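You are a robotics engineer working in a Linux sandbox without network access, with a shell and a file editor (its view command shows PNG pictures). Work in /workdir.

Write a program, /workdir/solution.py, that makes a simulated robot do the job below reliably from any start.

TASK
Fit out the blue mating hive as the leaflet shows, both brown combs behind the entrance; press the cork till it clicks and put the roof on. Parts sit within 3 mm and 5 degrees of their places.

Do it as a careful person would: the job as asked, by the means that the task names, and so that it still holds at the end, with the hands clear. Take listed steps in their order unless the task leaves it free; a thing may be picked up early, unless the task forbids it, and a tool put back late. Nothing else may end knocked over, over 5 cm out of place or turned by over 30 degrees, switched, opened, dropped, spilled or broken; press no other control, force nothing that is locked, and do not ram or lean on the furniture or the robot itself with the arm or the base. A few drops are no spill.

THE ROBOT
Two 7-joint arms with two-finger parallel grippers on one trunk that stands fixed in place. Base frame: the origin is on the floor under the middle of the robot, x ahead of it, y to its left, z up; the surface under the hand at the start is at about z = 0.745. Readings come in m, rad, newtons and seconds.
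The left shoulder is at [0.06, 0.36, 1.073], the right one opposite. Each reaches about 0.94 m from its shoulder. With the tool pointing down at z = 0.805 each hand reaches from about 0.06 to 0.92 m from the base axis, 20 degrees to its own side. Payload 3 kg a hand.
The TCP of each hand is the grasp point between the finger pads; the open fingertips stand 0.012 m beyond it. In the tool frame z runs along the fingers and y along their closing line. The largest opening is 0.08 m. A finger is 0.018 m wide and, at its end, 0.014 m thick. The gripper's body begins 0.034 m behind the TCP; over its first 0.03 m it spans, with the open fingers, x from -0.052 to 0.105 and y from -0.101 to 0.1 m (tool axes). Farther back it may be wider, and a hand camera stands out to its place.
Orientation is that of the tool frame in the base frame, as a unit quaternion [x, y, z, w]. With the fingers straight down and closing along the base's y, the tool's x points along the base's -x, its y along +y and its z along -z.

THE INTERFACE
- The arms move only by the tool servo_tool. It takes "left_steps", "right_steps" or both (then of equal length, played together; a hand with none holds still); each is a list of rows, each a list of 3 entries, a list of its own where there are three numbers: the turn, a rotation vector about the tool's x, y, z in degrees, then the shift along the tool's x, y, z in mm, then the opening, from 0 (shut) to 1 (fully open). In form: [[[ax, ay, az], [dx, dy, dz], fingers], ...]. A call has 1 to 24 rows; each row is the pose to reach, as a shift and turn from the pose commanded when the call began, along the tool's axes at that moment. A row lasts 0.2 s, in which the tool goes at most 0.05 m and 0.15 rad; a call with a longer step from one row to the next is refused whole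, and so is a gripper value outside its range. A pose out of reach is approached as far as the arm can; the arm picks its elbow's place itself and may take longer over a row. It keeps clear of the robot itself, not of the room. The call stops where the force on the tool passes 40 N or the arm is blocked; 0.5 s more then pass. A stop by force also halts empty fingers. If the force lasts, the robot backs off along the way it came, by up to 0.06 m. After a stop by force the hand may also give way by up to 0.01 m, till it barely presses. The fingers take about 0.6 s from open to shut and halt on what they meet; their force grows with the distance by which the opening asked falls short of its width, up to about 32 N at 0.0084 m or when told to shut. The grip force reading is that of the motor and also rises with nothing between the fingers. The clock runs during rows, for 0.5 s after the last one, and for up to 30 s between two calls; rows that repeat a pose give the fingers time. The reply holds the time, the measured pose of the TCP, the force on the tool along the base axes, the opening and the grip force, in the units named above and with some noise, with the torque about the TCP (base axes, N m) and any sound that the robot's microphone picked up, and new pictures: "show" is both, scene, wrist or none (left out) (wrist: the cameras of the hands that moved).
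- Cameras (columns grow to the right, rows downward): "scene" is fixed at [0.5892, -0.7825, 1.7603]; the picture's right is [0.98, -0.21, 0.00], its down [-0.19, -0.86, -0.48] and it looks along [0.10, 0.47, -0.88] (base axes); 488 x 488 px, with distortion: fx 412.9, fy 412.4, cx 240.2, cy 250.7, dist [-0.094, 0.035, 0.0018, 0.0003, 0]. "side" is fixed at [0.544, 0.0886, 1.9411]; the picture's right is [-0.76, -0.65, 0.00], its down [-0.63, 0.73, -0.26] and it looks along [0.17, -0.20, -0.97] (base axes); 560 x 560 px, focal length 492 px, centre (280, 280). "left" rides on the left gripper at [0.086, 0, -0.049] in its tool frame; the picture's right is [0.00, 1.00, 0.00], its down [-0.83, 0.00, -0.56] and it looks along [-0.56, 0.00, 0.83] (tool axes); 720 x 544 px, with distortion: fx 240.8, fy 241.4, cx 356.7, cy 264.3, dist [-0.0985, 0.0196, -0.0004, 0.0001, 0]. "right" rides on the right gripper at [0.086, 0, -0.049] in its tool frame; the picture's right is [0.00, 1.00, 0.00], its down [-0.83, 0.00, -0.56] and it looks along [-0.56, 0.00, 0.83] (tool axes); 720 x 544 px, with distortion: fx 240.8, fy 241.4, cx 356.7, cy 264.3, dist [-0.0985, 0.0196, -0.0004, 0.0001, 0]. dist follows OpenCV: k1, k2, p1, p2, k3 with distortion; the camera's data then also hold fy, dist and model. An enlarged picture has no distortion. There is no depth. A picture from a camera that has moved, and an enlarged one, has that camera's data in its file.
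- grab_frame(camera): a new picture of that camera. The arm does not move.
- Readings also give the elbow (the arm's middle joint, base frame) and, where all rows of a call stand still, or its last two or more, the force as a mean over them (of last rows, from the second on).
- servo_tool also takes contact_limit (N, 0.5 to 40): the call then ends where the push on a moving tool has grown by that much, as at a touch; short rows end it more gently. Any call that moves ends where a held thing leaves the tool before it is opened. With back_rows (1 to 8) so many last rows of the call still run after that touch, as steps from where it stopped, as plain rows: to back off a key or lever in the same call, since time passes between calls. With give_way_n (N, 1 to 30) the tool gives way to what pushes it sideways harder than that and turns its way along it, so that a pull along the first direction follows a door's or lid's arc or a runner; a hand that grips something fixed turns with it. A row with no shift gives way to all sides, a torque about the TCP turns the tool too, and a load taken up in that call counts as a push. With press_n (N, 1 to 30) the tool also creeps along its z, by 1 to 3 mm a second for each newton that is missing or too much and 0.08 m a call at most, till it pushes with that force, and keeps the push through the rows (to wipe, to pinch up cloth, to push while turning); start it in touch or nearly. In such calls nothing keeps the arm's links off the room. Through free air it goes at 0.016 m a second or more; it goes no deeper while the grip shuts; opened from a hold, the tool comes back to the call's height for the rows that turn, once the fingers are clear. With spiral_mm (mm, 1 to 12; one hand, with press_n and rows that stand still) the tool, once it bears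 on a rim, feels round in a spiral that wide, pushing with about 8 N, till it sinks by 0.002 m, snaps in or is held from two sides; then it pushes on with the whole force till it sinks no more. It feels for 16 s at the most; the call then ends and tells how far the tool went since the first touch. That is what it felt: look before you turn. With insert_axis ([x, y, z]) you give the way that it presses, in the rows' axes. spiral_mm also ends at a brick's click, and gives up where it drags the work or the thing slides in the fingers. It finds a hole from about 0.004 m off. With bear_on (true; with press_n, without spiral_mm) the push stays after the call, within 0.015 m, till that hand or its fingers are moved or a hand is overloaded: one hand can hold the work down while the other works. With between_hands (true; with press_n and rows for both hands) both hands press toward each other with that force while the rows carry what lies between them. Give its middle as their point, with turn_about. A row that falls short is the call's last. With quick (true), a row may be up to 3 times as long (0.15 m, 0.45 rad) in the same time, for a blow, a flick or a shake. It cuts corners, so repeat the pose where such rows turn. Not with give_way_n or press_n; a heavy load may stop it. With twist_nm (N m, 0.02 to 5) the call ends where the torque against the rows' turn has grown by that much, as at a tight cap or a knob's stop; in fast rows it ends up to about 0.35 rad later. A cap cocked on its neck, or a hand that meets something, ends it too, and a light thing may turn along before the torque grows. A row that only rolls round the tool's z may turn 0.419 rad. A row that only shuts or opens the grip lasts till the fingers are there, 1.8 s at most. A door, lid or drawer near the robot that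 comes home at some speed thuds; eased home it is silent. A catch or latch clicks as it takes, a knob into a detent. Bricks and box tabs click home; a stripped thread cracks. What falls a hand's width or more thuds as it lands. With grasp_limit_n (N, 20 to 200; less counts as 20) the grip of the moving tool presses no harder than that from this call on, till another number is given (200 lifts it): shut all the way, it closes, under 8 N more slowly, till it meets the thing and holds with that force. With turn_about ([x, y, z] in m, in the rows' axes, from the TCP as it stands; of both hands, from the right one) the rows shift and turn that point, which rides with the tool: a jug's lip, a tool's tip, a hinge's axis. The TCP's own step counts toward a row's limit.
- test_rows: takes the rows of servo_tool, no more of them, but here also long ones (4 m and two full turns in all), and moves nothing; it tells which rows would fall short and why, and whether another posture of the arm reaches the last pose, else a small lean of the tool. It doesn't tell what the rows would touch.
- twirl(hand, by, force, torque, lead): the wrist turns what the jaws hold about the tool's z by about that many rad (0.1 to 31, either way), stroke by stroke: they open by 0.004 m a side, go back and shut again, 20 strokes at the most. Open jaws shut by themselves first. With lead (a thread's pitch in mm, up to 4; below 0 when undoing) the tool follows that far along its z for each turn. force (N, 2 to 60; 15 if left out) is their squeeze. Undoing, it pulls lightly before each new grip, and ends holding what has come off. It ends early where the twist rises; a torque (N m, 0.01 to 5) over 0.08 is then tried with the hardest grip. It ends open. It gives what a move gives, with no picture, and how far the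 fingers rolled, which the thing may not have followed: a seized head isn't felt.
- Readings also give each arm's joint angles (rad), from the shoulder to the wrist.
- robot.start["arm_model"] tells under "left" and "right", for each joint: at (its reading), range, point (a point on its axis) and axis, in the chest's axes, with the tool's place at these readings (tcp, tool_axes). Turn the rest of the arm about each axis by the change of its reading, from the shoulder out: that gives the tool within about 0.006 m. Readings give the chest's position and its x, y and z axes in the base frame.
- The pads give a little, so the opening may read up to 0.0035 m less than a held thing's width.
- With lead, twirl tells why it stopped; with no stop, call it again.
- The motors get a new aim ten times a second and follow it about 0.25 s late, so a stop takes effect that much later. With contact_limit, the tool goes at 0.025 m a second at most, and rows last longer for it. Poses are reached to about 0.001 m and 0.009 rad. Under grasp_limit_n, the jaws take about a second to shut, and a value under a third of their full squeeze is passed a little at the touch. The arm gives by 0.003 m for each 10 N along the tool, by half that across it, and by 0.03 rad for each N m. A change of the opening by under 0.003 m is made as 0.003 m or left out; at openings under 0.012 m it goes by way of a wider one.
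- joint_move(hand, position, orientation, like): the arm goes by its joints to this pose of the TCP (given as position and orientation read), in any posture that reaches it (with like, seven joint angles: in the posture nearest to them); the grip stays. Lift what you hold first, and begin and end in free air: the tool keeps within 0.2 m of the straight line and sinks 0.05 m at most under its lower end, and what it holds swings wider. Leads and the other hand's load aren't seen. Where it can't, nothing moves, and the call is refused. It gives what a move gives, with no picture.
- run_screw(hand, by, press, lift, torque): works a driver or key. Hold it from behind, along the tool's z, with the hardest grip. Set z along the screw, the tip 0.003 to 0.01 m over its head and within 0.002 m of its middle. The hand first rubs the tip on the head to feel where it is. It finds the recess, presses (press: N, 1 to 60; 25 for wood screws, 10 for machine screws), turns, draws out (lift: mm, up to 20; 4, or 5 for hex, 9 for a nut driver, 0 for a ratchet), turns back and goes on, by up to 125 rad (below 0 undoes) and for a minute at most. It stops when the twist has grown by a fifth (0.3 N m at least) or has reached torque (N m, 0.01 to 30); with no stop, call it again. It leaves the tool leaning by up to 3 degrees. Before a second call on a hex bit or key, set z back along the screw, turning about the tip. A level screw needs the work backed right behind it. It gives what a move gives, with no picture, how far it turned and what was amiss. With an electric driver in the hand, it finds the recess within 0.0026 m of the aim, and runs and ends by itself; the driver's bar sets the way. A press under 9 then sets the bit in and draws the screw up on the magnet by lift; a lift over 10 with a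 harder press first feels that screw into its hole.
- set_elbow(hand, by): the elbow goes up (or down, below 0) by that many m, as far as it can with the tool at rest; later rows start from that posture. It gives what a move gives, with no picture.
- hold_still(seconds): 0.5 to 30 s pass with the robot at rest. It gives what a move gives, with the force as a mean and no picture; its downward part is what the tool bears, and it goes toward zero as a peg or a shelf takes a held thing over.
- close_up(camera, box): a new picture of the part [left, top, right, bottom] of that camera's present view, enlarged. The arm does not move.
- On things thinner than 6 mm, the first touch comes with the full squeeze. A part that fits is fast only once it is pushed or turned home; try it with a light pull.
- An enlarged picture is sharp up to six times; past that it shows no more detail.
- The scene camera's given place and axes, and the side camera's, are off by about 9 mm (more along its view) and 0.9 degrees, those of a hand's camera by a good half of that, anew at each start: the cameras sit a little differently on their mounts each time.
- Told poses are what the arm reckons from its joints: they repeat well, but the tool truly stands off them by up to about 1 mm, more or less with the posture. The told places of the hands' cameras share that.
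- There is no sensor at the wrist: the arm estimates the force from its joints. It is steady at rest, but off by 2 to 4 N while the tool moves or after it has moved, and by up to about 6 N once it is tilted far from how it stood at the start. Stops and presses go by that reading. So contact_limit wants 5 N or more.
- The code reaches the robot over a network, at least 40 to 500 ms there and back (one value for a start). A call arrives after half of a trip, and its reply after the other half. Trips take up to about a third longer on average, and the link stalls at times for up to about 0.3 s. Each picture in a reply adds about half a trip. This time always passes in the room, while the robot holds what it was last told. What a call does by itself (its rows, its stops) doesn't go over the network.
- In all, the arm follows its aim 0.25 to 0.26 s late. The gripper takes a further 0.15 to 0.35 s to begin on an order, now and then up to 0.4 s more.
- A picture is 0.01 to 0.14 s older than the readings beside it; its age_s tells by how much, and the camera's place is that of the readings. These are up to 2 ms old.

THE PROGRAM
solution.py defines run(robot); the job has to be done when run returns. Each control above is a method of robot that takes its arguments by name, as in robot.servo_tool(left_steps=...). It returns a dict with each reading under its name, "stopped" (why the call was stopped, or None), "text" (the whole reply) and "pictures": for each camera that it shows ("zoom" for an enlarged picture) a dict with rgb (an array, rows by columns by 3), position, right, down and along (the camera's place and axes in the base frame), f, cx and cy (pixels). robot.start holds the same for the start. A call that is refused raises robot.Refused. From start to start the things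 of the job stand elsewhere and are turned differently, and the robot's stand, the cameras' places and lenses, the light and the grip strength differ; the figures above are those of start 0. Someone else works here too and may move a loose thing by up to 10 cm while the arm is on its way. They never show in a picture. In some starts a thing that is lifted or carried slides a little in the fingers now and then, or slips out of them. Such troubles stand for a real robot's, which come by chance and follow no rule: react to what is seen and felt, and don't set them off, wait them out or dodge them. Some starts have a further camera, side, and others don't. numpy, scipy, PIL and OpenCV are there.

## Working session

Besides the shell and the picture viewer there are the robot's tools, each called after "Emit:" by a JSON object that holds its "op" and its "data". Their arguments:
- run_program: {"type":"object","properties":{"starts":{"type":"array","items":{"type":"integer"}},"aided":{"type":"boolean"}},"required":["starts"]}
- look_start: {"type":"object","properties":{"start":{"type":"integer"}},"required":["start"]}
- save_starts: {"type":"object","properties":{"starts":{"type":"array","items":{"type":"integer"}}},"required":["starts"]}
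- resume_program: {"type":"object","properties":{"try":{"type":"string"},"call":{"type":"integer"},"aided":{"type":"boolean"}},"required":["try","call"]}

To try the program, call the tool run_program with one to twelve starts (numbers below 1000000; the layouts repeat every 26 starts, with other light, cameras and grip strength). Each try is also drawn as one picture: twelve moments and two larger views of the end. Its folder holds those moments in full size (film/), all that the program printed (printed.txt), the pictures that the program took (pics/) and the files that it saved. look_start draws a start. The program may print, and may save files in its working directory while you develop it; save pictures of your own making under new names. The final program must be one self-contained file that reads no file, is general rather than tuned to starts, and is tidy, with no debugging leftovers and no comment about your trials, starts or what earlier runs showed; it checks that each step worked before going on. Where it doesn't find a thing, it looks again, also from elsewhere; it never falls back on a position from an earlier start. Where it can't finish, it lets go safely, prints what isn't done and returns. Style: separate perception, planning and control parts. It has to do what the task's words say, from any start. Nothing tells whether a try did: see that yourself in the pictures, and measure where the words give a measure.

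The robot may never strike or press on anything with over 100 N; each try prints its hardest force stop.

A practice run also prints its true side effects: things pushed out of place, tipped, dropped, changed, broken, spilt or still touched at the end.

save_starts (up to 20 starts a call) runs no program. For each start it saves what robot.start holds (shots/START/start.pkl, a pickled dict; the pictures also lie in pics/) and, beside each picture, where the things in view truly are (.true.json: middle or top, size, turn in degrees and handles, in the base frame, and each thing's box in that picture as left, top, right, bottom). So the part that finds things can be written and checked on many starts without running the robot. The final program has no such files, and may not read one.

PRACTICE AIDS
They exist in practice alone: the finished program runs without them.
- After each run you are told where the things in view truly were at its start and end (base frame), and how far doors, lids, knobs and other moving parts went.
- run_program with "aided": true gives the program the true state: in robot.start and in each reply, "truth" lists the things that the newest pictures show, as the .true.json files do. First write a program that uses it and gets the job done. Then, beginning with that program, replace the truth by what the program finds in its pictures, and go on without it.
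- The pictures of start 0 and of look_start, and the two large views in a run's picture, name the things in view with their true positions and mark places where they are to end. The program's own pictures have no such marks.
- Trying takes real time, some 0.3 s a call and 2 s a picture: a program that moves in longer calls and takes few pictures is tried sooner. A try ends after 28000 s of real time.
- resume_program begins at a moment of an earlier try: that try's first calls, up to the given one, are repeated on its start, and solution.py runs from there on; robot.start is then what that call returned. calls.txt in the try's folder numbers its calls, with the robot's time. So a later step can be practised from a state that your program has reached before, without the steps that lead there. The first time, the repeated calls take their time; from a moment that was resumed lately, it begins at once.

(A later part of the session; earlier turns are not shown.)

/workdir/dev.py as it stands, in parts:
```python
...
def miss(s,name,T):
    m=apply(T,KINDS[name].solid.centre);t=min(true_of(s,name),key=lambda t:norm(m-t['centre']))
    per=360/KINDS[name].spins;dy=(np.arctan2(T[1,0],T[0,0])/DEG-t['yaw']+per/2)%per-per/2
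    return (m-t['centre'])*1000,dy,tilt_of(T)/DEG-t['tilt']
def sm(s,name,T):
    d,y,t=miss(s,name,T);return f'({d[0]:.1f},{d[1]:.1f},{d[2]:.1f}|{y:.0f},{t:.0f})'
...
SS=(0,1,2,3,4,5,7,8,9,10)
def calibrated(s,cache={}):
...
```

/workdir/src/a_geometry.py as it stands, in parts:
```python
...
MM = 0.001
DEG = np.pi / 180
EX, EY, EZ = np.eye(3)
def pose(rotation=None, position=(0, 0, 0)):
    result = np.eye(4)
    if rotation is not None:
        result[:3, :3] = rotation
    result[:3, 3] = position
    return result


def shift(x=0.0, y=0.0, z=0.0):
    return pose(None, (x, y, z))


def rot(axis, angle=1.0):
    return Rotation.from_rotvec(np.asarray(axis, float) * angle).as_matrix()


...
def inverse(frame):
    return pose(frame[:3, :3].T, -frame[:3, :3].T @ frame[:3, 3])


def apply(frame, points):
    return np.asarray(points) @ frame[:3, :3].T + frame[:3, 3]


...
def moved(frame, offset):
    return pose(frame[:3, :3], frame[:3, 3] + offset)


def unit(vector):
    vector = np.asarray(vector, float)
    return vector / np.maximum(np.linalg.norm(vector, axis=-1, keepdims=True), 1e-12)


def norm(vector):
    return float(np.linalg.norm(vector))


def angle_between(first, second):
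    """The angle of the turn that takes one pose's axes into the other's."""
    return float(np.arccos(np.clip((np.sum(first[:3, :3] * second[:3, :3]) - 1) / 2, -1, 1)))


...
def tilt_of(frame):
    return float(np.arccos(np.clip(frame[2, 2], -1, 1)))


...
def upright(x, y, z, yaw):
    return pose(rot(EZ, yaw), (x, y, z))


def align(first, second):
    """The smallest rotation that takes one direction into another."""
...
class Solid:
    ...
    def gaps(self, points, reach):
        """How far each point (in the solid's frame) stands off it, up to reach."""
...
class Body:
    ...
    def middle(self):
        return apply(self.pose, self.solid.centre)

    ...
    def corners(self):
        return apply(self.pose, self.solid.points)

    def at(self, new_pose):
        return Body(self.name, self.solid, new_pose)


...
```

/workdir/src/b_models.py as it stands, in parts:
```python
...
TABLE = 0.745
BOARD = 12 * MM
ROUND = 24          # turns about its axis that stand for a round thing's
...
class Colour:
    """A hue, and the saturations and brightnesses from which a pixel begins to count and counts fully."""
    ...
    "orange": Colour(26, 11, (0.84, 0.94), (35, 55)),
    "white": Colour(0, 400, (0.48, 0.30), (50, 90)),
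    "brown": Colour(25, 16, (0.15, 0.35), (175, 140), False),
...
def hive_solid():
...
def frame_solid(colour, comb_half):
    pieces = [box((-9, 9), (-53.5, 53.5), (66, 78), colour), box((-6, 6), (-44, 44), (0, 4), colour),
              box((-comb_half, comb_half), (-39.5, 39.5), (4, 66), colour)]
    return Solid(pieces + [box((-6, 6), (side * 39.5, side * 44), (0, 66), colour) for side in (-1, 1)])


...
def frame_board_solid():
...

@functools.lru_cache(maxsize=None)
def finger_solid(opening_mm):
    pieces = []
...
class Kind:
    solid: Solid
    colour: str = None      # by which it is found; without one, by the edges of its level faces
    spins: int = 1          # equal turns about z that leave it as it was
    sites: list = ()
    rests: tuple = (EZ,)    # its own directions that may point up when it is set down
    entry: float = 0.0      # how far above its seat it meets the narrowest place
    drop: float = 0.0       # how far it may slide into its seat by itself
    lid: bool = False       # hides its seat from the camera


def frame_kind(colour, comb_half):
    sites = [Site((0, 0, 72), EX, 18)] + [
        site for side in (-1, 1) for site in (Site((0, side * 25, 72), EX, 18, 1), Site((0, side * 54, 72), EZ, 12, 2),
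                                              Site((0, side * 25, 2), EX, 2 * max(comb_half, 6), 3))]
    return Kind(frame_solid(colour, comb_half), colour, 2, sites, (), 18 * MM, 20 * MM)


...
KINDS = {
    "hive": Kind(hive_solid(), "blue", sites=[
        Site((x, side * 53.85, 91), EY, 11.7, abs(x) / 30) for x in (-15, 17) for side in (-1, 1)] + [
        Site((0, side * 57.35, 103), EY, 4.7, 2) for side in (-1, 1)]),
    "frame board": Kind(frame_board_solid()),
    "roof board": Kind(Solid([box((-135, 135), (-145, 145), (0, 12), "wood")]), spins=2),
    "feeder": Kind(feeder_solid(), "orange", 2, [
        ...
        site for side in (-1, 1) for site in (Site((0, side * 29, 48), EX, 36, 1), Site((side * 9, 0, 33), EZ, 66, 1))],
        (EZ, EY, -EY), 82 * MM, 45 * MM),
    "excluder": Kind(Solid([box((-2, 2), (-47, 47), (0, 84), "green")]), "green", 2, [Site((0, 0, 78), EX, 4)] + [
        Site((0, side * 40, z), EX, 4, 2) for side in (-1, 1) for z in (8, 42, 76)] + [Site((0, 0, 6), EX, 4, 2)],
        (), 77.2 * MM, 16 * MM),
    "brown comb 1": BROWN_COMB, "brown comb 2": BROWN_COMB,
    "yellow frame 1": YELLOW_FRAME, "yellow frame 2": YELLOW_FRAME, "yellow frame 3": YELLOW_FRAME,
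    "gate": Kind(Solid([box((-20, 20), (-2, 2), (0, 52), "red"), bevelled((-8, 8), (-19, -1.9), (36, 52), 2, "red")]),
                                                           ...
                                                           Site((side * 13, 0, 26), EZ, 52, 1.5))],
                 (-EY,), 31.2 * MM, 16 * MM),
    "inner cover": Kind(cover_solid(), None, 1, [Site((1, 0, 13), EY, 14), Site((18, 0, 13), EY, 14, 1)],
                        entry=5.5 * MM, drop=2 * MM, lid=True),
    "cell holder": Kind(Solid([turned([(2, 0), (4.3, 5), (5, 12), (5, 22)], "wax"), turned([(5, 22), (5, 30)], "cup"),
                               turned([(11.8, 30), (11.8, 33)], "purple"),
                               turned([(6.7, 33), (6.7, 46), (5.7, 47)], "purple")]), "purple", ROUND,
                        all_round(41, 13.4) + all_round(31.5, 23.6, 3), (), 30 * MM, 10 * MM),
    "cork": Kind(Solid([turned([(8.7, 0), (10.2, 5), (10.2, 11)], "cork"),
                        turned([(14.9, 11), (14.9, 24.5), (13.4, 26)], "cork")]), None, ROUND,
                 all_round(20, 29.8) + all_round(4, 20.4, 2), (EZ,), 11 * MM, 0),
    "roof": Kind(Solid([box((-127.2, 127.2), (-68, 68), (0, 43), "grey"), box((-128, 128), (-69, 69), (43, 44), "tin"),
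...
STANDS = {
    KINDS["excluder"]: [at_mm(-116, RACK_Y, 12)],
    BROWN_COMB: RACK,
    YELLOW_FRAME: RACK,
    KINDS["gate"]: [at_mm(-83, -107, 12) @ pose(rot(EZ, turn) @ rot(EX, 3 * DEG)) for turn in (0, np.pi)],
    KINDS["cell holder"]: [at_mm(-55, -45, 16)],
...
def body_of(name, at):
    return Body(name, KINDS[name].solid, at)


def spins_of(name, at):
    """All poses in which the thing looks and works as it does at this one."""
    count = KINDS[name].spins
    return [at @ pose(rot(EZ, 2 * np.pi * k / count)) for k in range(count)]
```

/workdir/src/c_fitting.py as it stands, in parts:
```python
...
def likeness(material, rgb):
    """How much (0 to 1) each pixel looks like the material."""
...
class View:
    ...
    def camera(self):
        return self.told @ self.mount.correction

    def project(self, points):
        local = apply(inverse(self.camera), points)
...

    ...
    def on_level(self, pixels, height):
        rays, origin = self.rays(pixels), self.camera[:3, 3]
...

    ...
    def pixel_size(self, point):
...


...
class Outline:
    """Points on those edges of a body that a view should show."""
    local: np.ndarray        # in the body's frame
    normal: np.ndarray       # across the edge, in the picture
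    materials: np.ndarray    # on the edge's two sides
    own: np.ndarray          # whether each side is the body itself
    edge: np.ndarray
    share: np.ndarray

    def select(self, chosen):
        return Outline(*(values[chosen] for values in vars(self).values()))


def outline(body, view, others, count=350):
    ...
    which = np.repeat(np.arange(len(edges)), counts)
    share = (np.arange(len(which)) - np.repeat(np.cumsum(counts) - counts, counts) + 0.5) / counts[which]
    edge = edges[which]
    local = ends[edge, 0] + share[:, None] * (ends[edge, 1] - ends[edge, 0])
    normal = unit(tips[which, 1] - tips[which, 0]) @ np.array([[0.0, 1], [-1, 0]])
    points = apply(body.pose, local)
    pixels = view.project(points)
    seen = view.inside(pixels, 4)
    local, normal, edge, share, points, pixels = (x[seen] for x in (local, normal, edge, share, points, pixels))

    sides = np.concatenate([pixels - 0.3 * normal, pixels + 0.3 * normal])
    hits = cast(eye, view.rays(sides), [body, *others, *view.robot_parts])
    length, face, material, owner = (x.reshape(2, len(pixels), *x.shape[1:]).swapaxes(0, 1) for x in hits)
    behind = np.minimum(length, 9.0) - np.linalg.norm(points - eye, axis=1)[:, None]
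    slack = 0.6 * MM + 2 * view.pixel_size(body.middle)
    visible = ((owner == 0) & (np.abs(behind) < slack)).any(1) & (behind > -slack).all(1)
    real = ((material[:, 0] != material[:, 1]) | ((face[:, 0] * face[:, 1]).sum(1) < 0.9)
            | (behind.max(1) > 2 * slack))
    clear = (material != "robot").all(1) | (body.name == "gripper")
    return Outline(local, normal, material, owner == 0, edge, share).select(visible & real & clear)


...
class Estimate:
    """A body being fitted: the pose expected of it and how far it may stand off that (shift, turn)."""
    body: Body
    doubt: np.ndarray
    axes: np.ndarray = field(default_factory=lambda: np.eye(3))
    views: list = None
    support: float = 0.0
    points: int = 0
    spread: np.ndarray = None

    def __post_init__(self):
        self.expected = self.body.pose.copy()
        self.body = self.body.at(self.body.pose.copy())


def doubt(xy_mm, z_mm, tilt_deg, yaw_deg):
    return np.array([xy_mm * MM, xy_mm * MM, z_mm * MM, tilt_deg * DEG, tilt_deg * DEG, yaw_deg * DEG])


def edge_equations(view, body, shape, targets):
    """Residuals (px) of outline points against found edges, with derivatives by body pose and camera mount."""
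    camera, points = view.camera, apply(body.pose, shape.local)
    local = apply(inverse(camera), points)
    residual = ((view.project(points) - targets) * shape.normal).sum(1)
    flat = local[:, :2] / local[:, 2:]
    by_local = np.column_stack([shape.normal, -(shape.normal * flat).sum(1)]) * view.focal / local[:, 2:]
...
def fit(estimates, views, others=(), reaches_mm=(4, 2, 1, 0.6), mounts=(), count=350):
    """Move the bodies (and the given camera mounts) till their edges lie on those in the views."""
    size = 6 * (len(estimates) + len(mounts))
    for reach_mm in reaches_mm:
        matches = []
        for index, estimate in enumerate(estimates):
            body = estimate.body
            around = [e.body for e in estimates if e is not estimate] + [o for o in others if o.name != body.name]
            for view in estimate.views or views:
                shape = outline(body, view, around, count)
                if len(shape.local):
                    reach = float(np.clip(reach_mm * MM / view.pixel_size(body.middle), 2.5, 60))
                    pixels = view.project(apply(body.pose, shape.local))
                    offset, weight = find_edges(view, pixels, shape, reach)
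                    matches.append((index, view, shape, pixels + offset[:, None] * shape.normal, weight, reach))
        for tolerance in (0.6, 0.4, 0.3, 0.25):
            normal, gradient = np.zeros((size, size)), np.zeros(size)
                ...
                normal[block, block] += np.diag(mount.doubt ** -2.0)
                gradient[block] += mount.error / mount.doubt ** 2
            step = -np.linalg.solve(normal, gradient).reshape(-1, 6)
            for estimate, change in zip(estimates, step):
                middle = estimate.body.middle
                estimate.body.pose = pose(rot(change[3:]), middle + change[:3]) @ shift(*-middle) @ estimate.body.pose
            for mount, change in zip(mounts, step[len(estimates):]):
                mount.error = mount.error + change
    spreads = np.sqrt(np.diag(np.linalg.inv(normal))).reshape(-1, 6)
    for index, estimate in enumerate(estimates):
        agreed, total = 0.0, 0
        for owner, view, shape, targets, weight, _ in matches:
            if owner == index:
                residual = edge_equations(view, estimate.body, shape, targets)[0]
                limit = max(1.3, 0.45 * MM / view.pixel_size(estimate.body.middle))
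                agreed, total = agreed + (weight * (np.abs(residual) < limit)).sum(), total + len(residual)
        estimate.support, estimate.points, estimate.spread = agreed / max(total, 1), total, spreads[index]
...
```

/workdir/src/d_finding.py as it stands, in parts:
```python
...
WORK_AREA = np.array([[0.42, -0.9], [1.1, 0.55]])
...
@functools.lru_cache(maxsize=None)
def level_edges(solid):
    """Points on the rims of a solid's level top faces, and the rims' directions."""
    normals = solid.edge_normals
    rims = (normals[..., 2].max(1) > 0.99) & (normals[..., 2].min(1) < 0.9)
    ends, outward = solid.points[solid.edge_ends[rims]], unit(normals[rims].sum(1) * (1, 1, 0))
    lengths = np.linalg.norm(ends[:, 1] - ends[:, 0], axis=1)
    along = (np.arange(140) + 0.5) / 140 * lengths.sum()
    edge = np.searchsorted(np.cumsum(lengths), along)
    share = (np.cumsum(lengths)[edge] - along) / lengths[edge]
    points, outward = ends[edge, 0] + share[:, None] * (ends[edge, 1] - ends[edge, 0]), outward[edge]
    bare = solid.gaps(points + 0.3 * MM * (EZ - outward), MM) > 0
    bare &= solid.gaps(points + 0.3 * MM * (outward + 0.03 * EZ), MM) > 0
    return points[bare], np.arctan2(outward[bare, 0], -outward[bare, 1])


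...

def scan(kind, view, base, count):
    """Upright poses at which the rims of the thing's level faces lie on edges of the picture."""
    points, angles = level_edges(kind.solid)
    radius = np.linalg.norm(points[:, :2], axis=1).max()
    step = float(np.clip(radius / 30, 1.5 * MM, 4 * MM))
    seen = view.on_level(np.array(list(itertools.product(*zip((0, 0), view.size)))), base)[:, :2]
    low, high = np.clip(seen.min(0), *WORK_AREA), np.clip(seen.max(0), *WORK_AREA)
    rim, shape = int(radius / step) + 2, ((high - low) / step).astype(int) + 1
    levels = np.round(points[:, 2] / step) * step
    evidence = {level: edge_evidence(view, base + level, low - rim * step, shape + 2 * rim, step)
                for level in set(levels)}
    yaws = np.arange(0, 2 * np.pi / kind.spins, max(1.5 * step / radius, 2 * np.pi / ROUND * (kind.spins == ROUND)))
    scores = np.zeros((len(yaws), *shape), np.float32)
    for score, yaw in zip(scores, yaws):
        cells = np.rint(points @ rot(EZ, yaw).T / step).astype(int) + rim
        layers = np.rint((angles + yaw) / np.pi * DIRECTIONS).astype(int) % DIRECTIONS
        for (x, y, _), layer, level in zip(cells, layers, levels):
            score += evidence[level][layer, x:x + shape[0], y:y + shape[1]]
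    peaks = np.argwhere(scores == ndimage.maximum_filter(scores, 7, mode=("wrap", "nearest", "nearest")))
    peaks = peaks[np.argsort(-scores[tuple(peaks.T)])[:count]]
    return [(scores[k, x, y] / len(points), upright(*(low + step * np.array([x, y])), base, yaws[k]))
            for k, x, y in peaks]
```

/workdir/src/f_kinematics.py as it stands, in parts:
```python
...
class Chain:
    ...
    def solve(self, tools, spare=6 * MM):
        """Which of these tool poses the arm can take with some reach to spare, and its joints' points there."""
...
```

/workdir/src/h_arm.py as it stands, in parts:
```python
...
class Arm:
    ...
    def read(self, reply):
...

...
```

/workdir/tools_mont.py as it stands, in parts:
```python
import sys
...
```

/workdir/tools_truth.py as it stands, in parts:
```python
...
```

View /workdir/v/m.png

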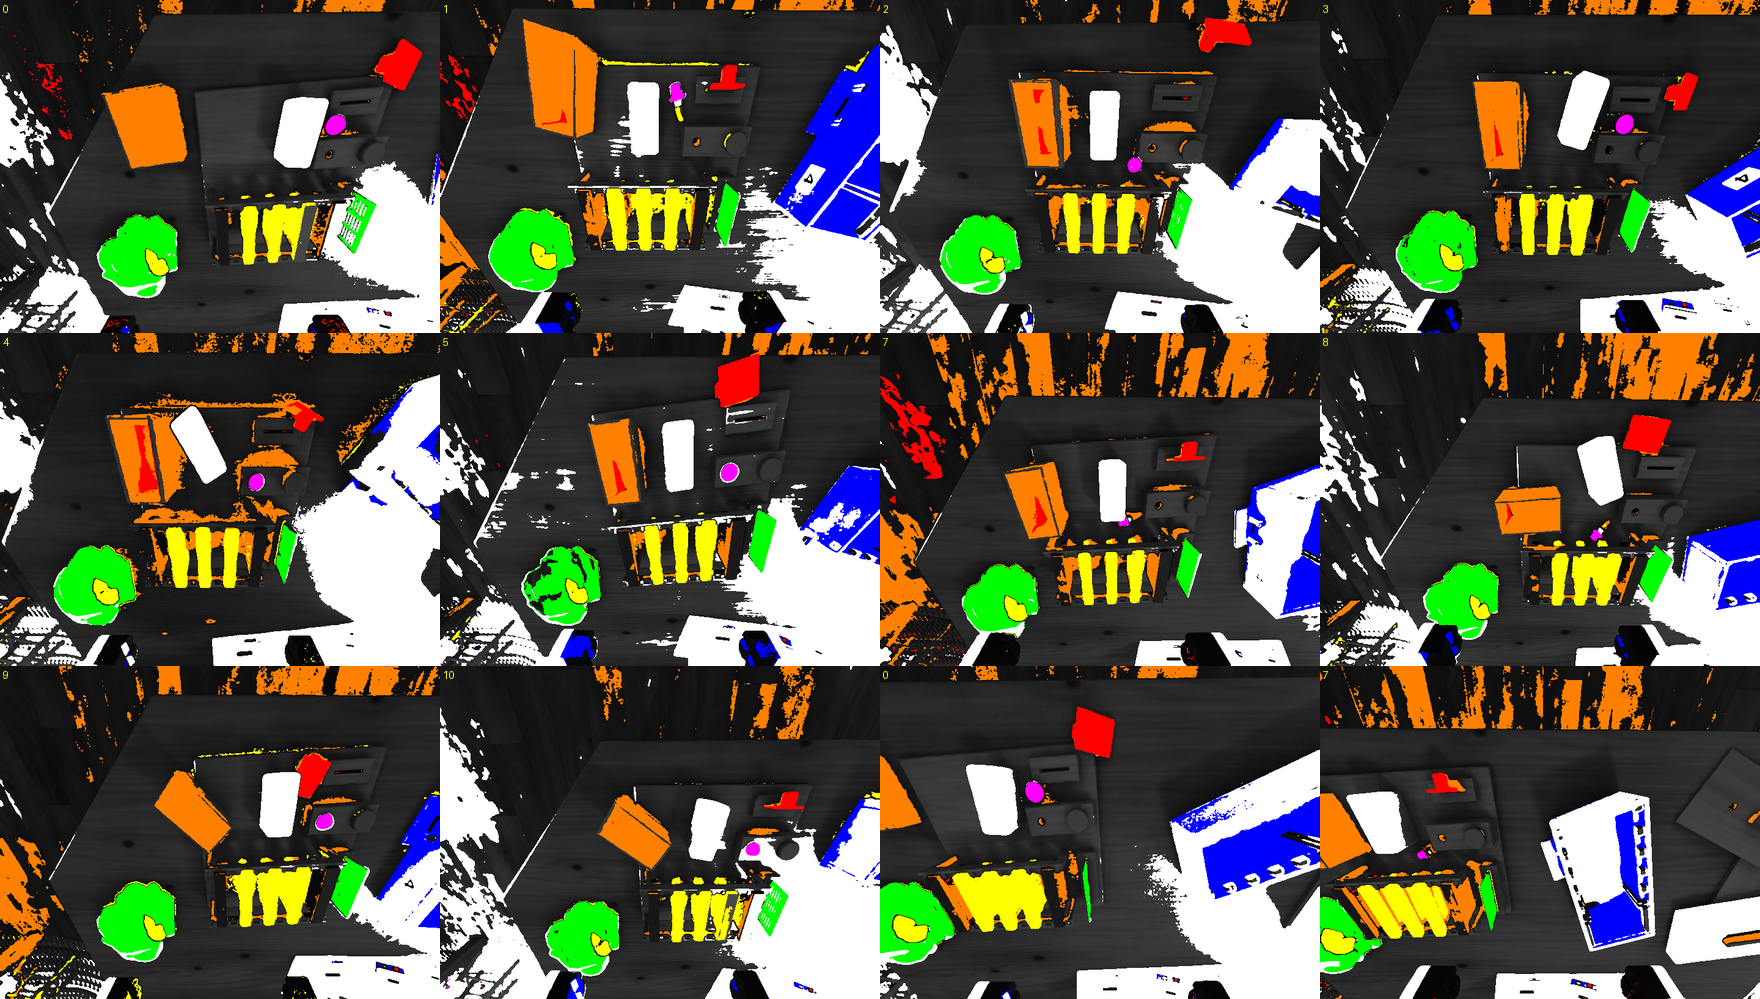

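```bash
cd /workdir && python3 - <<'E'
p='src/b_models.py';s=open(p).read()
s=s.replace('"white": Colour(0, 400, (0.48, 0.30), (50, 90)),','"white": Colour(0, 400, (0.52, 0.20), (50, 90), False),')
s=s.replace('''    colour: str = None      # by which it is found; without one, by the edges of its level faces
''','''    colour: str = None      # by which it can be found in any pose
''')
s=s.replace('''    lid: bool = False       # hides its seat from the camera
''','''    lid: bool = False       # hides its seat from the camera
    flats: tuple = (EZ,)    # its own directions that point up where it shows level faces to find it by
''')
s=s.replace('''    return Kind(frame_solid(colour, comb_half), colour, 2, sites, (), 18 * MM, 20 * MM)''','''    return Kind(frame_solid(colour, comb_half), colour, 2, sites, (), 18 * MM, 20 * MM, flats=(EX,))''')
s=s.replace('''"hive": Kind(hive_solid(), "blue", sites=[''','''"hive": Kind(hive_solid(), sites=[''')
s=s.replace('''(EZ, EY, -EY), 82 * MM, 45 * MM),''','''(EZ, EY, -EY), 82 * MM, 45 * MM, flats=(EZ, EX, EY)),''')
s=s.replace('''(), 77.2 * MM, 16 * MM),''','''(), 77.2 * MM, 16 * MM, flats=()),''')
s=s.replace('''(-EY,), 31.2 * MM, 16 * MM),''','''(-EY,), 31.2 * MM, 16 * MM, flats=()),''')
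s=s.replace('''(), 30 * MM, 10 * MM),''','''(), 30 * MM, 10 * MM, flats=()),''')
s=s.replace('''(EZ,), 11 * MM, 0),''','''(EZ,), 11 * MM, 0, flats=(EZ, -EZ)),''')
open(p,'w').write(s)

p='src/d_finding.py';s=open(p).read()
s=s.replace('''def level_edges(solid):
    """Points on the rims of a solid's level top faces, and the rims' directions."""
    normals = solid.edge_normals
    rims = (normals[..., 2].max(1) > 0.99) & (normals[..., 2].min(1) < 0.9)
    ends, outward = solid.points[solid.edge_ends[rims]], unit(normals[rims].sum(1) * (1, 1, 0))
''','''def level_edges(solid, up):
    """For a solid lying with this direction up: its pose, points on the rims of its top faces, their directions."""
    lying = set_down(solid, pose(align(up, EZ)), 0)
    normals = solid.edge_normals @ lying[:3, :3].T
    rims = (normals[..., 2].max(1) > 0.99) & (normals[..., 2].min(1) < 0.9)
    ends, outward = apply(lying, solid.points[solid.edge_ends[rims]]), unit(normals[rims].sum(1) * (1, 1, 0))
''')
s=s.replace('''    bare = solid.gaps(points + 0.3 * MM * (EZ - outward), MM) > 0
    bare &= solid.gaps(points + 0.3 * MM * (outward + 0.03 * EZ), MM) > 0
    return points[bare], np''','''    beside = points + 0.3 * MM * np.array([EZ - outward, outward + 0.03 * EZ])
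    bare = (solid.gaps(apply(inverse(lying), beside), MM) > 0).all(0)
    return lying, points[bare], np''')
s=s.replace('''@functools.lru_cache(maxsize=None)
def level_edges''','''def set_down(solid, at, level):
    return moved(at, EZ * (level - apply(at, solid.points)[:, 2].min()))


@functools.lru_cache(maxsize=None)
def level_edges''')
s=s.replace('''def scan(kind, view, base, count):
    """Upright poses at which the rims of the thing's level faces lie on edges of the picture."""
    points, angles = level_edges(kind.solid)
''','''def scan(kind, up, view, base, count):
    """Poses on a level base at which the rims of the thing's top faces lie on edges of the picture."""
    lying, points, angles = level_edges(kind.solid, tuple(up))
''')
s=s.replace('''    yaws = np.arange(0, 2 * np.pi / kind.spins, max(1.5 * step / radius, 2 * np.pi / ROUND * (kind.spins == ROUND)))
''','''    spins = kind.spins if abs(up[2]) > 0.9 else 1
    yaws = np.arange(0, 2 * np.pi / spins, 1.5 * step / radius) if spins < ROUND else [0.0]
''')
s=s.replace('''    return [(scores[k, x, y] / len(points), upright(*(low + step * np.array([x, y])), base, yaws[k]))
            for k, x, y in peaks]''','''    return [upright(*(low + step * np.array([x, y])), base, yaws[k]) @ lying for k, x, y in peaks]


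@dataclass
class Blob:
    """A patch of a thing's colour in a view."""
    view: View
    rim: np.ndarray

    def spot(self, height=TABLE + 30 * MM):
        return self.view.on_level((self.rim.min(0) + self.rim.max(0)) / 2, height)

    def tangent_planes(self):
        """Planes through the camera that touch the patch all round: outward normals and offsets."""
        angles = np.arange(16) * np.pi / 8
        ways = np.column_stack([np.cos(angles), np.sin(angles)])
        extents = ((self.rim - self.view.centre) @ ways.T).max(0) + 0.5
        normals = unit(np.column_stack([ways, -extents / self.view.focal])) @ self.view.camera[:3, :3].T
        return normals, normals @ self.view.camera[:3, 3]


@functools.lru_cache(maxsize=None)
def coloured_points(kind):
    return np.vstack([piece.points for piece in kind.solid.pieces if piece.material == kind.colour])


def blobs(kind, view, others, strictness):
    """The patches of the thing's colour that are about its size and aren't known things."""
    mask = (likeness(kind.colour, view.smooth) > strictness).astype(np.uint8)
    for body in others:
        for piece in body.solid.pieces:
            if piece.material == kind.colour:
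                pixels = np.clip(view.project(apply(body.pose, piece.points)), -3000, 3000)
                cv2.fillConvexPoly(mask, cv2.convexHull(pixels.astype(np.int32)), 0)
    for operation, size in ((cv2.MORPH_CLOSE, 3), (cv2.MORPH_OPEN, 5)):
        mask = cv2.morphologyEx(mask, operation, np.ones((size, size)))
    across = 2 * np.linalg.norm(coloured_points(kind) - coloured_points(kind).mean(0), axis=1).max()
    found = []
    for contour in cv2.findContours(mask, cv2.RETR_EXTERNAL, cv2.CHAIN_APPROX_SIMPLE)[0]:
        blob = Blob(view, contour[:, 0] + 0.5)
        spot = blob.spot()
        size = np.sqrt(cv2.contourArea(contour)) * view.pixel_size(spot) / across
        if 0.2 < size < 1.4 and np.all((spot[:2] > WORK_AREA[0]) & (spot[:2] < WORK_AREA[1])):
            found.append((abs(np.log(size / 0.6)), blob))
    return [blob for _, blob in sorted(found, key=lambda pair: pair[0])]


@functools.lru_cache(maxsize=None)
def orientations(spins):
    """Rotations about 20 degrees apart that cover all the ways in which a thing can lie."""
    ups = [rot(EZ, azimuth) @ rot(EY, polar) @ EZ for polar in np.arange(9) * np.pi / 8
           for azimuth in np.arange(0, 2 * np.pi / spins - 1e-6, np.pi / 2 / max(round(4 * np.sin(polar)), 1e-6))]
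    return np.array([rot(EZ, yaw) @ align(up, EZ) for up in ups for yaw in np.arange(18) * np.pi / 9])


def poses_from_blobs(kind, patches, count):
    """Poses at which the thing's coloured part fills the same patch in all these views."""
    normals, offsets = (np.concatenate(part) for part in zip(*(patch.tangent_planes() for patch in patches)))
    turns = orientations(kind.spins)
    room = offsets - (coloured_points(kind) @ turns.transpose(0, 2, 1) @ normals.T).max(1)
    lowest = (turns[:, 2] @ kind.solid.points.T).min(1)
    normals, room = np.vstack([normals, EZ]), np.column_stack([room, TABLE + BOARD / 2 - lowest])
    weights, scale = np.ones_like(room), 0.04 * kind.solid.radius + 0.5 * MM
    for _ in range(4):
        weights[:, -1] = 0.1
        weighted = normals.T * weights[:, None]
        places = np.linalg.solve(weighted @ normals, weighted @ room[..., None])[..., 0]
        beyond = (places @ normals.T - room) / scale
        weights = 1 / (1 + np.where(beyond > 0, beyond, beyond / 2) ** 2)
    costs = np.log1p(beyond ** 2).sum(1) + np.maximum(TABLE - places[:, 2] - lowest, 0) / (2 * MM)
    return [pose(turns[k], places[k]) for k in np.argsort(costs)[:count]]


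def colour_guesses(kind, views, others):
    guesses = []
    for strictness in (0.4, 0.85):
        found = [blobs(kind, view, others, strictness) for view in views]
        for blob in [blob for in_view in found for blob in in_view[:2]][:3]:
            def gap(other):
                return min(norm(blob.spot(z) - other.spot(z)) for z in TABLE + np.arange(0, 0.13, 0.01))
            nearest = [min(in_view, key=gap) for in_view in found if in_view]
            guesses += poses_from_blobs(kind, [other for other in nearest if gap(other) < kind.solid.radius], 8)
    return guesses


def edge_guesses(kind, views):
    return [guess for view in views for up in kind.flats
            for found in scan(kind, up, view, TABLE + BOARD / 2, 3)
            for guess in (found, found @ pose(rot(up, np.pi)))[:1 + (kind.spins == 1)]]


def offset_of(name, at, goal):
    """How far a thing stands off a pose: the way of its middle, and the angle."""
    kind = KINDS[name]
    way = norm(apply(at, kind.solid.centre) - apply(goal, kind.solid.centre))
    if kind.spins == ROUND:
        return way, tilt_of(inverse(at) @ goal)
    return way, min(angle_between(at, twin) for twin in spins_of(name, goal))


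def alike(name, first, second, way=5 * MM, angle=12 * DEG):
    return all(np.less(offset_of(name, first, second), (way, angle)))


def merit(estimate):
    """How well the views bear out an estimate, from 0 to 1."""
    sunk = max(TABLE - 3 * MM - estimate.body.corners[:, 2].min(), 0)
    return estimate.support * estimate.points / (estimate.points + 12) * np.exp(-sunk / (6 * MM))


def best_fit(name, guesses, views, others, leeway):
    """Of these guesses, the one that fits the views best, or None."""
    taken = [other.pose for other in others if other.solid is KINDS[name].solid and other.name != name]
    estimates = [Estimate(body_of(name, guess), leeway) for guess in guesses]
    widest = float(np.clip(KINDS[name].solid.radius / MM / 8, 4, 12))
    for most, reaches, count in ((40, (widest, 0.6 * widest, 2), 80), (5, (0.6 * widest, 3, 1.5, 0.8), 150),
                                 (2, (3, 1.5, 0.8, 0.6), 300)):
        chosen = []
        for estimate in estimates:
            if len(chosen) < most and not any(alike(name, estimate.body.pose, e.body.pose) for e in chosen):
                chosen.append(estimate)
        for estimate in chosen:
            fit([estimate], views, others, reaches, count=count)
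        free = [e for e in chosen if not any(alike(name, e.body.pose, other, 12 * MM, 0.5) for other in taken)]
        estimates = sorted(free, key=merit, reverse=True)
    return estimates[0] if estimates else None''')
open(p,'w').write(s)
E
cat > t6.py <<'E'
from dev import *
import sys
for s in SS:
    V,ms,hive=calibrated(s);B=[hive];out=[]
    for name,idx in(('frame board',(0,1)),('feeder',(0,1)),('fondant',(0,1)),('gate',(0,1)),('cell holder',(0,1)),('cork',(0,1)),('excluder',(0,1)),('yellow frame 1',(0,1)),('yellow frame 2',(0,1)),('yellow frame 3',(0,1)),('brown comb 1',(0,1)),('brown comb 2',(0,1)),('roof',(5,6)),('inner cover',(5,6)),('roof board',(5,6))):
        t=time.time();k=KINDS[name];vs=[V[i] for i in idx];e=None
        if k in STANDS: e=best_fit(name,[B[1].pose@T for T in STANDS[k]],vs,B,doubt(3,1.5,3,3))
        st=merit(e) if e else 0
        if st<.45:
            g=edge_guesses(k,vs)+(colour_guesses(k,vs,B) if k.colour else [])
            e=best_fit(name,g,vs,B,doubt(20,.5,.1,10) if 'board' in name else doubt(20,10,15,15))
        if e is None: out.append(name+' none');continue
        B.append(e.body);out.append(f'{name[:6]} {merit(e):.2f}'+(f'[{st:.2f}]' if 0<st<.45 else '')+(sm(s,name,e.body.pose) if name[:3] not in('yel','bro','exc') else f'({norm(miss(s,name,e.body.pose)[0]):.0f})')+f'{time.time()-t:.0f}s')
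    print(s,*out,sep='; ')
    pickle.dump({b.name:b.pose for b in B},open(f'v/w{s}.pkl','wb'))
E
python3 t6.py
```

```text
0; frame  0.41(-0.9,0.4,5.6|1,0)2s; feeder 0.63(0.9,-0.7,-1.5|12,-1)3s; fondan 0.54(-0.8,-0.8,-0.1|0,1)7s; gate 0.60[0.02](-1.2,-1.6,0.1|0,-1)1s; cell h 0.59[0.00](-0.9,-0.3,2.5|-0,4)0s; cork 0.49[0.43](-33.5,-59.6,-32.2|-4,16)1s; exclud 0.39[0.31](8)1s; yellow 0.59(2)0s; yellow 0.28[0.43](23)2s; yellow 0.49(5)0s; brown  0.52(5)0s; brown  0.47(5)0s; roof 0.92(1.1,-0.1,-0.7|-0,1)1s; inner  0.88(0.4,-1.0,-0.4|0,0)1s; roof b 0.56(42.9,33.9,5.4|-90,0)1s
1; frame  0.45(-0.3,1.4,5.1|-0,0)2s; feeder 0.52(-1.4,6.9,12.5|-0,90)3s; fondan 0.44(-1.5,-4.9,-1.5|-0,9)8s; gate 0.53(-0.6,1.5,4.8|-1,-1)0s; cell h 0.80[0.00](-1.8,-0.6,1.7|6,-1)0s; cork 0.56(-1.4,0.7,3.4|-0,1)0s; exclud 0.78(1)0s; yellow 0.48(3)0s; yellow 0.52(3)0s; yellow 0.48(3)0s; brown  0.74(5)0s; brown  0.66(5)0s; roof 0.87(-0.3,-2.0,0.2|0,1)1s; inner  0.84(-0.2,-2.3,-0.2|0,0)1s; roof b 0.49(-0.1,-2.6,6.0|-0,0)1s
2; frame  0.48(1.3,-0.2,5.0|0,0)2s; feeder 0.54(3.5,6.0,3.3|1,94)3s; fondan 0.47(0.5,-0.4,-0.7|0,3)8s; gate 0.64[0.03](0.5,0.0,1.0|-14,9)1s; cell h 0.53[0.01](0.7,0.5,1.6|6,-2)0s; cork 0.69(0.7,1.6,1.8|0,1)0s; exclud 0.53[0.31](11)0s; yellow 0.60(1)0s; yellow 0.58(2)0s; yellow 0.53(2)0s; brown  0.77(2)0s; brown  0.61(3)0s; roof 0.89(-1.0,-1.1,-1.8|-0,-0)1s; inner  0.87(-1.3,-1.3,-0.6|-0,0)1s; roof b 0.58(-33.9,-15.4,5.8|90,0)1s
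3; frame  0.47(-0.3,-0.4,5.3|0,0)2s; feeder 0.46(0.3,10.2,-9.9|1,165)3s; fondan 0.41(-1.7,-2.6,-1.8|-0,171)8s; gate 0.60[0.01](-0.4,1.2,0.7|-0,-1)0s; cell h 0.56[0.01](-0.9,1.5,2.8|-7,4)0s; cork 0.61(-0.3,1.2,1.1|0,1)0s; exclud 0.47(5)0s; yellow 0.54(2)0s; yellow 0.69(1)0s; yellow 0.54(2)0s; brown  0.79(2)0s; brown  0.55(4)0s; roof 0.93(-1.2,0.8,0.1|0,1)1s; inner  0.84(-1.2,-0.0,-0.7|1,0)1s; roof b 0.40(-121.1,-12.0,6.1|-90,0)1s
4; frame  0.47(1.7,-0.9,5.0|0,0)2s; feeder 0.61(3.9,0.5,0.5|1,85)3s; fondan 0.41(1.1,0.0,-0.7|-0,0)8s; gate 0.61[0.07](1.5,0.6,-0.2|-0,-0)1s; cell h 0.00[0.44](1.3,0.1,1.0|0,0)0s; cork 0.62(0.5,2.1,3.6|0,1)0s; exclud 0.38[0.34](6)1s; yellow 0.49(2)0s; yellow 0.60(3)0s; yellow 0.47(2)0s; brown  0.55(4)0s; brown  0.48(4)0s; roof 0.88(0.3,1.7,-0.5|0,-0)1s; inner  0.90(0.3,0.2,-0.1|0,1)1s; roof b 0.51(0.8,2.6,5.9|0,0)1s
5; frame  0.44(0.8,-2.3,5.4|0,0)2s; feeder 0.42(-2.5,3.4,6.0|-0,93)3s; fondan 0.44(0.7,-1.1,-0.4|0,179)8s; gate 0.67[0.01](0.2,-1.3,-0.8|-0,-3)1s; cell h 0.00[0.39](0.2,-0.9,1.0|-0,0)0s; cork 0.63(1.1,-1.3,0.9|0,0)0s; exclud 0.74[0.42](2)1s; yellow 0.64(3)0s; yellow 0.48(4)0s; yellow 0.46(3)0s; brown  0.80(1)0s; brown  0.71(3)0s; roof 0.92(1.4,0.1,-0.8|-0,0)1s; inner  0.88(1.0,0.0,-1.1|-0,-0)1s; roof b 0.49(-4.4,-1.8,5.6|-0,0)1s
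7; frame  0.51(-1.9,-2.1,5.5|-0,0)2s; feeder 0.49(-1.7,7.6,1.1|1,93)3s; fondan 0.30(-1.7,-4.4,-0.7|0,10)9s; gate 0.48(-0.9,-1.4,6.3|1,-1)0s; cell h 0.31[0.00](-7.7,-6.6,-0.1|2,-8)0s; cork 0.53(-1.2,0.7,2.8|-0,0)0s; exclud 0.53[0.44](8)1s; yellow 0.49(3)0s; yellow 0.60(3)0s; yellow 0.47(3)0s; brown  0.76(3)0s; brown  0.62(4)0s; roof 0.86(0.1,0.2,-0.2|0,1)1s; inner  0.86(-0.7,0.3,0.1|-0,0)1s; roof b 0.53(-7.4,-2.3,5.7|-0,0)1s
8; frame  0.53(-3.1,0.1,5.5|-1,0)2s; feeder 0.38(-3.5,1.7,-3.2|-4,89)3s; fondan 0.45(-2.0,1.7,-0.9|-0,178)8s; gate 0.50[0.02](-2.2,2.1,1.4|-0,-5)1s; cell h 0.75[0.00](-0.9,-1.0,4.8|-7,0)0s; cork 0.53(-1.8,0.8,3.0|-1,1)0s; exclud 0.46[0.36](11)1s; yellow 0.59(2)0s; yellow 0.61(3)0s; yellow 0.63(4)0s; brown  0.58(5)0s; brown  0.53(6)0s; roof 0.88(-0.3,-0.5,-0.4|0,1)1s; inner  0.84(-0.9,-0.5,-1.0|-0,0)1s; roof b 0.51(-113.7,1.5,5.7|-0,0)1s
9; frame  0.50(-0.5,0.0,5.2|0,0)2s; feeder 0.57(-0.7,-0.2,-8.3|0,174)3s; fondan 0.43(-0.8,0.6,-0.5|-0,2)8s; gate 0.51[0.02](-0.5,0.0,0.4|1,1)0s; cell h 0.00[0.42](-0.6,-0.5,0.9|-3,0)0s; cork 0.59(-0.5,-1.2,1.2|0,0)0s; exclud 0.39[0.32](9)1s; yellow 0.62(3)0s; yellow 0.51(5)0s; yellow 0.70(1)0s; brown  0.56(3)0s; brown  0.52(5)0s; roof 0.89(-0.3,0.2,-0.4|-0,1)1s; inner  0.76(0.5,-1.6,-0.0|0,2)1s; roof b 0.33(-110.4,-284.7,6.0|87,0)1s
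10; frame  0.56(-0.4,-3.0,5.5|0,0)2s; feeder 0.39(1.3,-3.8,-4.2|1,1)3s; fondan 0.52(0.9,-2.6,0.1|1,179)9s; gate 0.46(-0.3,-2.7,5.7|-1,0)0s; cell h 0.45[0.28](2.6,-1.4,4.3|5,23)0s; cork 0.48(-0.9,-2.0,3.7|0,1)0s; exclud 0.49[0.41](7)1s; yellow 0.61(3)0s; yellow 0.54(3)0s; yellow 0.54(5)0s; brown  0.77(3)0s; brown  0.57(4)0s; roof 0.88(2.3,0.7,-1.3|0,0)1s; inner  0.82(1.8,-0.1,-0.4|0,-1)1s; roof b 0.45(-112.3,-275.9,6.0|-87,0)1s
```

```bash
cd /workdir && python3 - <<'E'
p='src/c_fitting.py';s=open(p).read()
s=s.replace('''    edge: np.ndarray
    share: np.ndarray
''','''    length: np.ndarray       # of edge that each point stands for, in pixels
''')
s=s.replace('''    local, normal, edge, share, points, pixels = (x[seen] for x in (local, normal, edge, share, points, pixels))
''','''    local, normal, which, points, pixels = (x[seen] for x in (local, normal, which, points, pixels))
''')
s=s.replace('''    clear = (material != "robot").all(1) | (body.name == "gripper")
    return Outline(local, normal, material, owner == 0, edge, share).select(visible & real & clear)''','''    clear = (material != "robot").all(1)
    return Outline(local, normal, material, lengths[which] / counts[which]).select(visible & real & clear)''')
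s=s.replace('''    own: np.ndarray          # whether each side is the body itself
''','')
s=s.replace('''    support: float = 0.0
    points: int = 0
''','''    expected_length: float = 0.0    # of its edges in the views, in pixels
    found_length: float = 0.0
''').replace('''    views: list = None
''','').replace('for view in estimate.views or views:','for view in views:')
s=s.replace('''        self.body = self.body.at(self.body.pose.copy())
''','''        self.body = self.body.at(self.body.pose.copy())

    @property
    def support(self):
        """How well the views bear it out, from 0 to 1."""
        return self.found_length / (self.expected_length + 20)

    @property
    def evidence(self):
        """Grows with each edge that is found, and falls with each that isn't and with a pose inside the table."""
        sunk = max(TABLE - 3 * MM - self.body.corners[:, 2].min(), 0)
        return self.found_length * np.exp(-sunk / (15 * MM)) - 0.3 * self.expected_length
''')
a=s.index('    spreads = np.sqrt')
s=s[:a]+'''    for estimate, spread in zip(estimates, np.sqrt(np.diag(np.linalg.inv(normal))).reshape(-1, 6)):
        estimate.expected_length, estimate.found_length, estimate.spread = 0.0, 0.0, spread
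    for index, view, shape, targets, weight, _ in matches:
        estimate = estimates[index]
        residual = edge_equations(view, estimate.body, shape, targets)[0]
        close = np.abs(residual) < max(1.3, 0.45 * MM / view.pixel_size(estimate.body.middle))
        estimate.expected_length += shape.length.sum()
        estimate.found_length += (shape.length * weight)[close].sum()
'''
open(p,'w').write(s)
p='src/d_finding.py';s=open(p).read()
a=s.index('def edge_guesses');b=s.index('def offset_of')
s=s[:a]+'''def edge_guesses(kind, views):
    base, count = (TABLE, 10) if kind.on_table else (TABLE + BOARD, 3)
    scans = [[(up, found) for found in scan(kind, up, view, base, count)] for view in views for up in kind.flats]
    return [guess for rank in itertools.zip_longest(*scans) for up, found in filter(None, rank)
            for guess in (found, found @ pose(rot(up, np.pi)))[:1 + (kind.spins == 1)]]


'''+s[b:]
a=s.index('def merit')
s=s[:a]+'''def best_fit(name, guesses, views, others, leeway):
    """Of these guesses, the one that fits the views best, or None."""
    taken = [other.pose for other in others if other.solid is KINDS[name].solid and other.name != name]
    estimates = [Estimate(body_of(name, guess), leeway) for guess in guesses]
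    widest = float(np.clip(KINDS[name].solid.radius / MM / 8, 4, 12))
    for most, reaches, count in ((30, (widest, 0.6 * widest, 2), 80), (6, (0.6 * widest, 3, 1.5, 0.8), 150),
                                 (2, (3, 1.5, 0.8, 0.6), 300)):
        chosen = []
        for estimate in estimates:
            if len(chosen) < most and not any(alike(name, estimate.body.pose, e.body.pose) for e in chosen):
                chosen.append(estimate)
        for estimate in chosen:
            fit([estimate], views, others, reaches, count=count)
        free = [e for e in chosen if not any(alike(name, e.body.pose, other, 12 * MM, 0.5) for other in taken)]
        estimates = sorted(free, key=lambda e: -e.evidence)
    return estimates[0] if estimates else None


def tumbled(name, at):
    """The poses that a boxy thing could be mistaken for: quarter turns about its middle."""
    solid = KINDS[name].solid
    size = solid.high - solid.low
    return [at @ pose(turn, solid.centre) @ shift(*-solid.centre) for turn in Rotation.create_group("O").as_matrix()
            if np.abs(np.abs(turn) @ size - size).max() < 13 * MM]
'''
open(p,'w').write(s)
p='src/b_models.py';s=open(p).read()
s=s.replace('''    flats: tuple''','''    on_table: bool = False  # always stands upright on the bare table
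    flats: tuple''')
s=s.replace('Kind(frame_board_solid())','Kind(frame_board_solid(), on_table=True)').replace('"wood")]), spins=2),','"wood")]), spins=2, on_table=True),').replace('Kind(hive_solid(), sites=[','Kind(hive_solid(), on_table=True, sites=[')
open(p,'w').write(s)
E
cat > t6.py <<'E'
from dev import *
import sys
for s in SS:
    V,ms,hive=calibrated(s);B=[hive];out=[]
    for name,idx in(('frame board',(0,1)),('feeder',(0,1)),('fondant',(0,1)),('gate',(0,1)),('cell holder',(0,1)),('cork',(0,1)),('excluder',(0,1)),('yellow frame 1',(0,1)),('yellow frame 2',(0,1)),('yellow frame 3',(0,1)),('brown comb 1',(0,1)),('brown comb 2',(0,1)),('roof',(5,6)),('inner cover',(5,6)),('roof board',(5,6))):
        t=time.time();k=KINDS[name];vs=[V[i] for i in idx];e=None
        if k in STANDS: e=best_fit(name,[B[1].pose@T for T in STANDS[k]],vs,B,doubt(3,1.5,3,3))
        st=e.support if e else 0
        if st<.4:
            g=colour_guesses(k,vs,B) if k.colour else edge_guesses(k,vs)
            lee=doubt(20,.2,.1,10) if k.on_table else doubt(20,10,15,15)
            e=best_fit(name,g,vs,B,lee)
            if e and k.colour: e=best_fit(name,tumbled(name,e.body.pose),vs,B,lee)
        if e is None: out.append(name+' none');continue
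        B.append(e.body);out.append(f'{name[:6]} {e.support:.2f}'+(f'[{st:.2f}]' if 0<st<.4 else '')+(sm(s,name,e.body.pose) if name[:3] not in('yel','bro','exc') else f'({norm(miss(s,name,e.body.pose)[0]):.0f})')+(f'{time.time()-t:.0f}s' if time.time()-t>1.5 else ''))
    print(s,*out,sep='; ')
    pickle.dump({b.name:b.pose for b in B},open(f'v/w{s}.pkl','wb'))
E
python3 t6.py
```

```text
0; frame  0.57(-1.3,0.3,-0.2|0,0)2s; feeder 0.64(0.9,-0.7,-1.5|12,-1); fondan 0.54(-0.8,-0.3,0.0|0,1); gate 0.62[0.02](-1.3,-1.6,0.1|0,-1); cell h 0.59[0.00](-0.6,-0.4,2.5|1,6); cork 0.64(-0.9,0.9,-0.7|0,1); exclud 0.52[0.36](4); yellow 0.61(1); yellow 0.52(1); yellow 0.52(1); brown  0.86(0); brown  0.77(1); roof 0.93(1.1,-0.1,-0.7|-0,1); inner  0.89(0.4,-1.0,-0.4|0,0); roof b 0.88(0.4,-1.7,-0.1|0,0)
1; frame  0.48(-0.3,-0.4,0.0|0,0)2s; feeder 0.65(-1.6,-1.0,-10.1|1,177); fondan 0.44(-1.5,-4.8,-1.5|-0,171); gate 0.68(-0.4,-0.1,1.1|-0,-0); cell h 0.84[0.00](-1.8,-0.6,1.8|5,-1); cork 0.70(-0.6,-0.6,-0.2|-0,0); exclud 0.83(1); yellow 0.50(2); yellow 0.53(2); yellow 0.49(2); brown  0.78(2); brown  0.87(2); roof 0.88(-0.3,-2.0,0.2|0,1); inner  0.85(-0.2,-2.3,-0.2|0,0); roof b 0.87(0.3,-3.1,-0.2|-0,0)
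2; frame  0.59(0.6,0.4,-0.1|-0,0)2s; feeder 0.52(-0.9,7.6,4.4|-0,92); fondan 0.52(0.6,-0.2,-0.6|0,177); gate 0.45[0.03](-1.2,0.8,-0.0|4,-2); cell h 0.59[0.00](0.5,0.7,1.8|6,-2); cork 0.67(0.2,0.7,-0.9|-0,1); exclud 0.48(1); yellow 0.60(2); yellow 0.62(1); yellow 0.53(1); brown  0.80(2); brown  0.72(1); roof 0.90(-1.1,-1.1,-1.8|-0,-0); inner  0.88(-1.3,-1.3,-0.5|-0,0); roof b 0.74(-1.5,-0.7,-0.1|0,0)
3; frame  0.62(-1.2,1.2,-0.1|-0,0)2s; feeder 0.56(0.3,10.2,-9.9|1,165); fondan 0.37(-1.6,-1.6,-2.2|0,7); gate 0.62[0.02](-0.4,1.2,0.7|-0,-1); cell h 0.63[0.00](-0.9,1.9,2.7|7,2); cork 0.80(0.2,1.7,-0.6|-0,1); exclud 0.81(1); yellow 0.62(1); yellow 0.59(1); yellow 0.56(2); brown  0.86(1); brown  0.84(1); roof 0.95(-1.2,0.8,0.1|0,1); inner  0.85(-1.2,-0.0,-0.7|1,0); roof b 0.86(-1.8,-0.5,-0.1|0,0)
4; frame  0.46(1.5,0.2,0.0|-0,0)2s; feeder 0.60(3.7,1.3,2.5|1,85); fondan 0.41(0.6,-0.0,1.2|0,1); gate 0.62[0.07](1.5,0.4,-0.2|-0,-0); cell h 0.65(1.1,0.0,1.6|-0,0); cork 0.67(0.7,-0.2,-1.0|-0,0); exclud 0.53(2); yellow 0.50(1); yellow 0.55(2); yellow 0.50(1); brown  0.69(1); brown  0.75(1); roof 0.89(0.3,1.7,-0.5|0,-0); inner  0.91(0.3,0.2,-0.0|0,1); roof b 0.88(0.5,2.0,-0.2|0,0)
5; frame  0.63(0.1,-2.1,-0.1|0,0)2s; feeder 0.43(1.0,-1.0,-10.0|1,178); fondan 0.43(0.8,-5.2,-2.2|0,172); gate 0.62[0.01](0.3,-1.3,-1.1|0,-0); cell h 0.62(0.2,-0.9,0.8|0,0); cork 0.71(1.0,-1.0,-0.7|0,1); exclud 0.76(2); yellow 0.66(3); yellow 0.63(2); yellow 0.55(2); brown  0.88(1); brown  0.86(1); roof 0.93(1.4,0.1,-0.8|-0,0); inner  0.90(1.0,0.0,-1.1|-0,-0); roof b 0.60(-65.8,-0.5,-0.0|1,0)
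7; frame  0.59(-2.0,-1.3,-0.0|-0,0)2s; feeder 0.51(-0.8,5.1,-0.0|1,93); fondan 0.30(-1.9,-4.4,-0.7|0,171); gate 0.55(0.2,0.7,1.0|-0,-0); cell h 0.29[0.00](-4.1,-12.3,5.3|-4,63); cork 0.68(-0.6,0.3,-0.3|-0,0); exclud 0.64(1); yellow 0.50(2); yellow 0.53(3); yellow 0.46(2); brown  0.82(2); brown  0.77(2); roof 0.87(0.1,0.2,-0.2|0,1); inner  0.88(-0.7,0.3,0.2|-0,0); roof b 0.61(-113.8,-0.9,-0.0|0,0)
8; frame  0.54(0.3,0.5,-0.0|-1,0)2s; feeder 0.38(-3.7,-1.5,-5.4|-4,172); fondan 0.48(-1.9,1.1,-0.6|-0,1); gate 0.54[0.02](0.3,1.9,1.0|-0,-0); cell h 0.85[0.00](-1.0,-0.9,4.9|-4,1); cork 0.58(1.5,1.9,-0.7|-1,1); exclud 0.52(1); yellow 0.60(1); yellow 0.61(2); yellow 0.67(3); brown  0.76(1); brown  0.70(2); roof 0.88(-0.3,-0.5,-0.4|0,1); inner  0.85(-0.9,-0.5,-1.0|-0,0); roof b 0.56(-114.4,-1.2,-0.1|0,0)
9; frame  0.64(-1.1,-0.1,-0.1|-0,0)2s; feeder 0.67(-0.2,-1.3,0.1|-0,179); fondan 0.45(-0.8,0.5,-0.5|0,179); gate 0.55[0.02](-1.1,0.2,0.3|1,-0); cell h 0.62(-0.6,-0.5,1.3|-0,0); cork 0.69(-0.5,0.1,-1.0|-0,1); exclud 0.46(1); yellow 0.63(1); yellow 0.64(1); yellow 0.73(1); brown  0.84(0); brown  0.87(1); roof 0.90(-0.3,0.1,-0.3|-0,1); inner  0.77(0.5,-1.7,0.0|0,2); roof b 0.46(-142.4,-9.3,-0.1|0,0)
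10; frame  0.60(0.0,-2.7,-0.0|-0,0)2s; feeder 0.52(3.6,-0.0,-9.5|1,92); fondan 0.51(0.9,-3.1,0.0|1,178); gate 0.61(0.1,-2.3,0.1|-0,0); cell h 0.45(0.5,-2.8,0.8|-0,0); cork 0.71(-0.5,-1.9,-0.7|-0,0); exclud 0.48(2); yellow 0.64(2); yellow 0.57(2); yellow 0.57(2); brown  0.81(3); brown  0.79(2); roof 0.89(2.2,0.8,-1.1|0,0); inner  0.83(1.8,-0.1,-0.4|0,-1); roof b 0.72(3.1,-0.3,-0.1|0,0)
```

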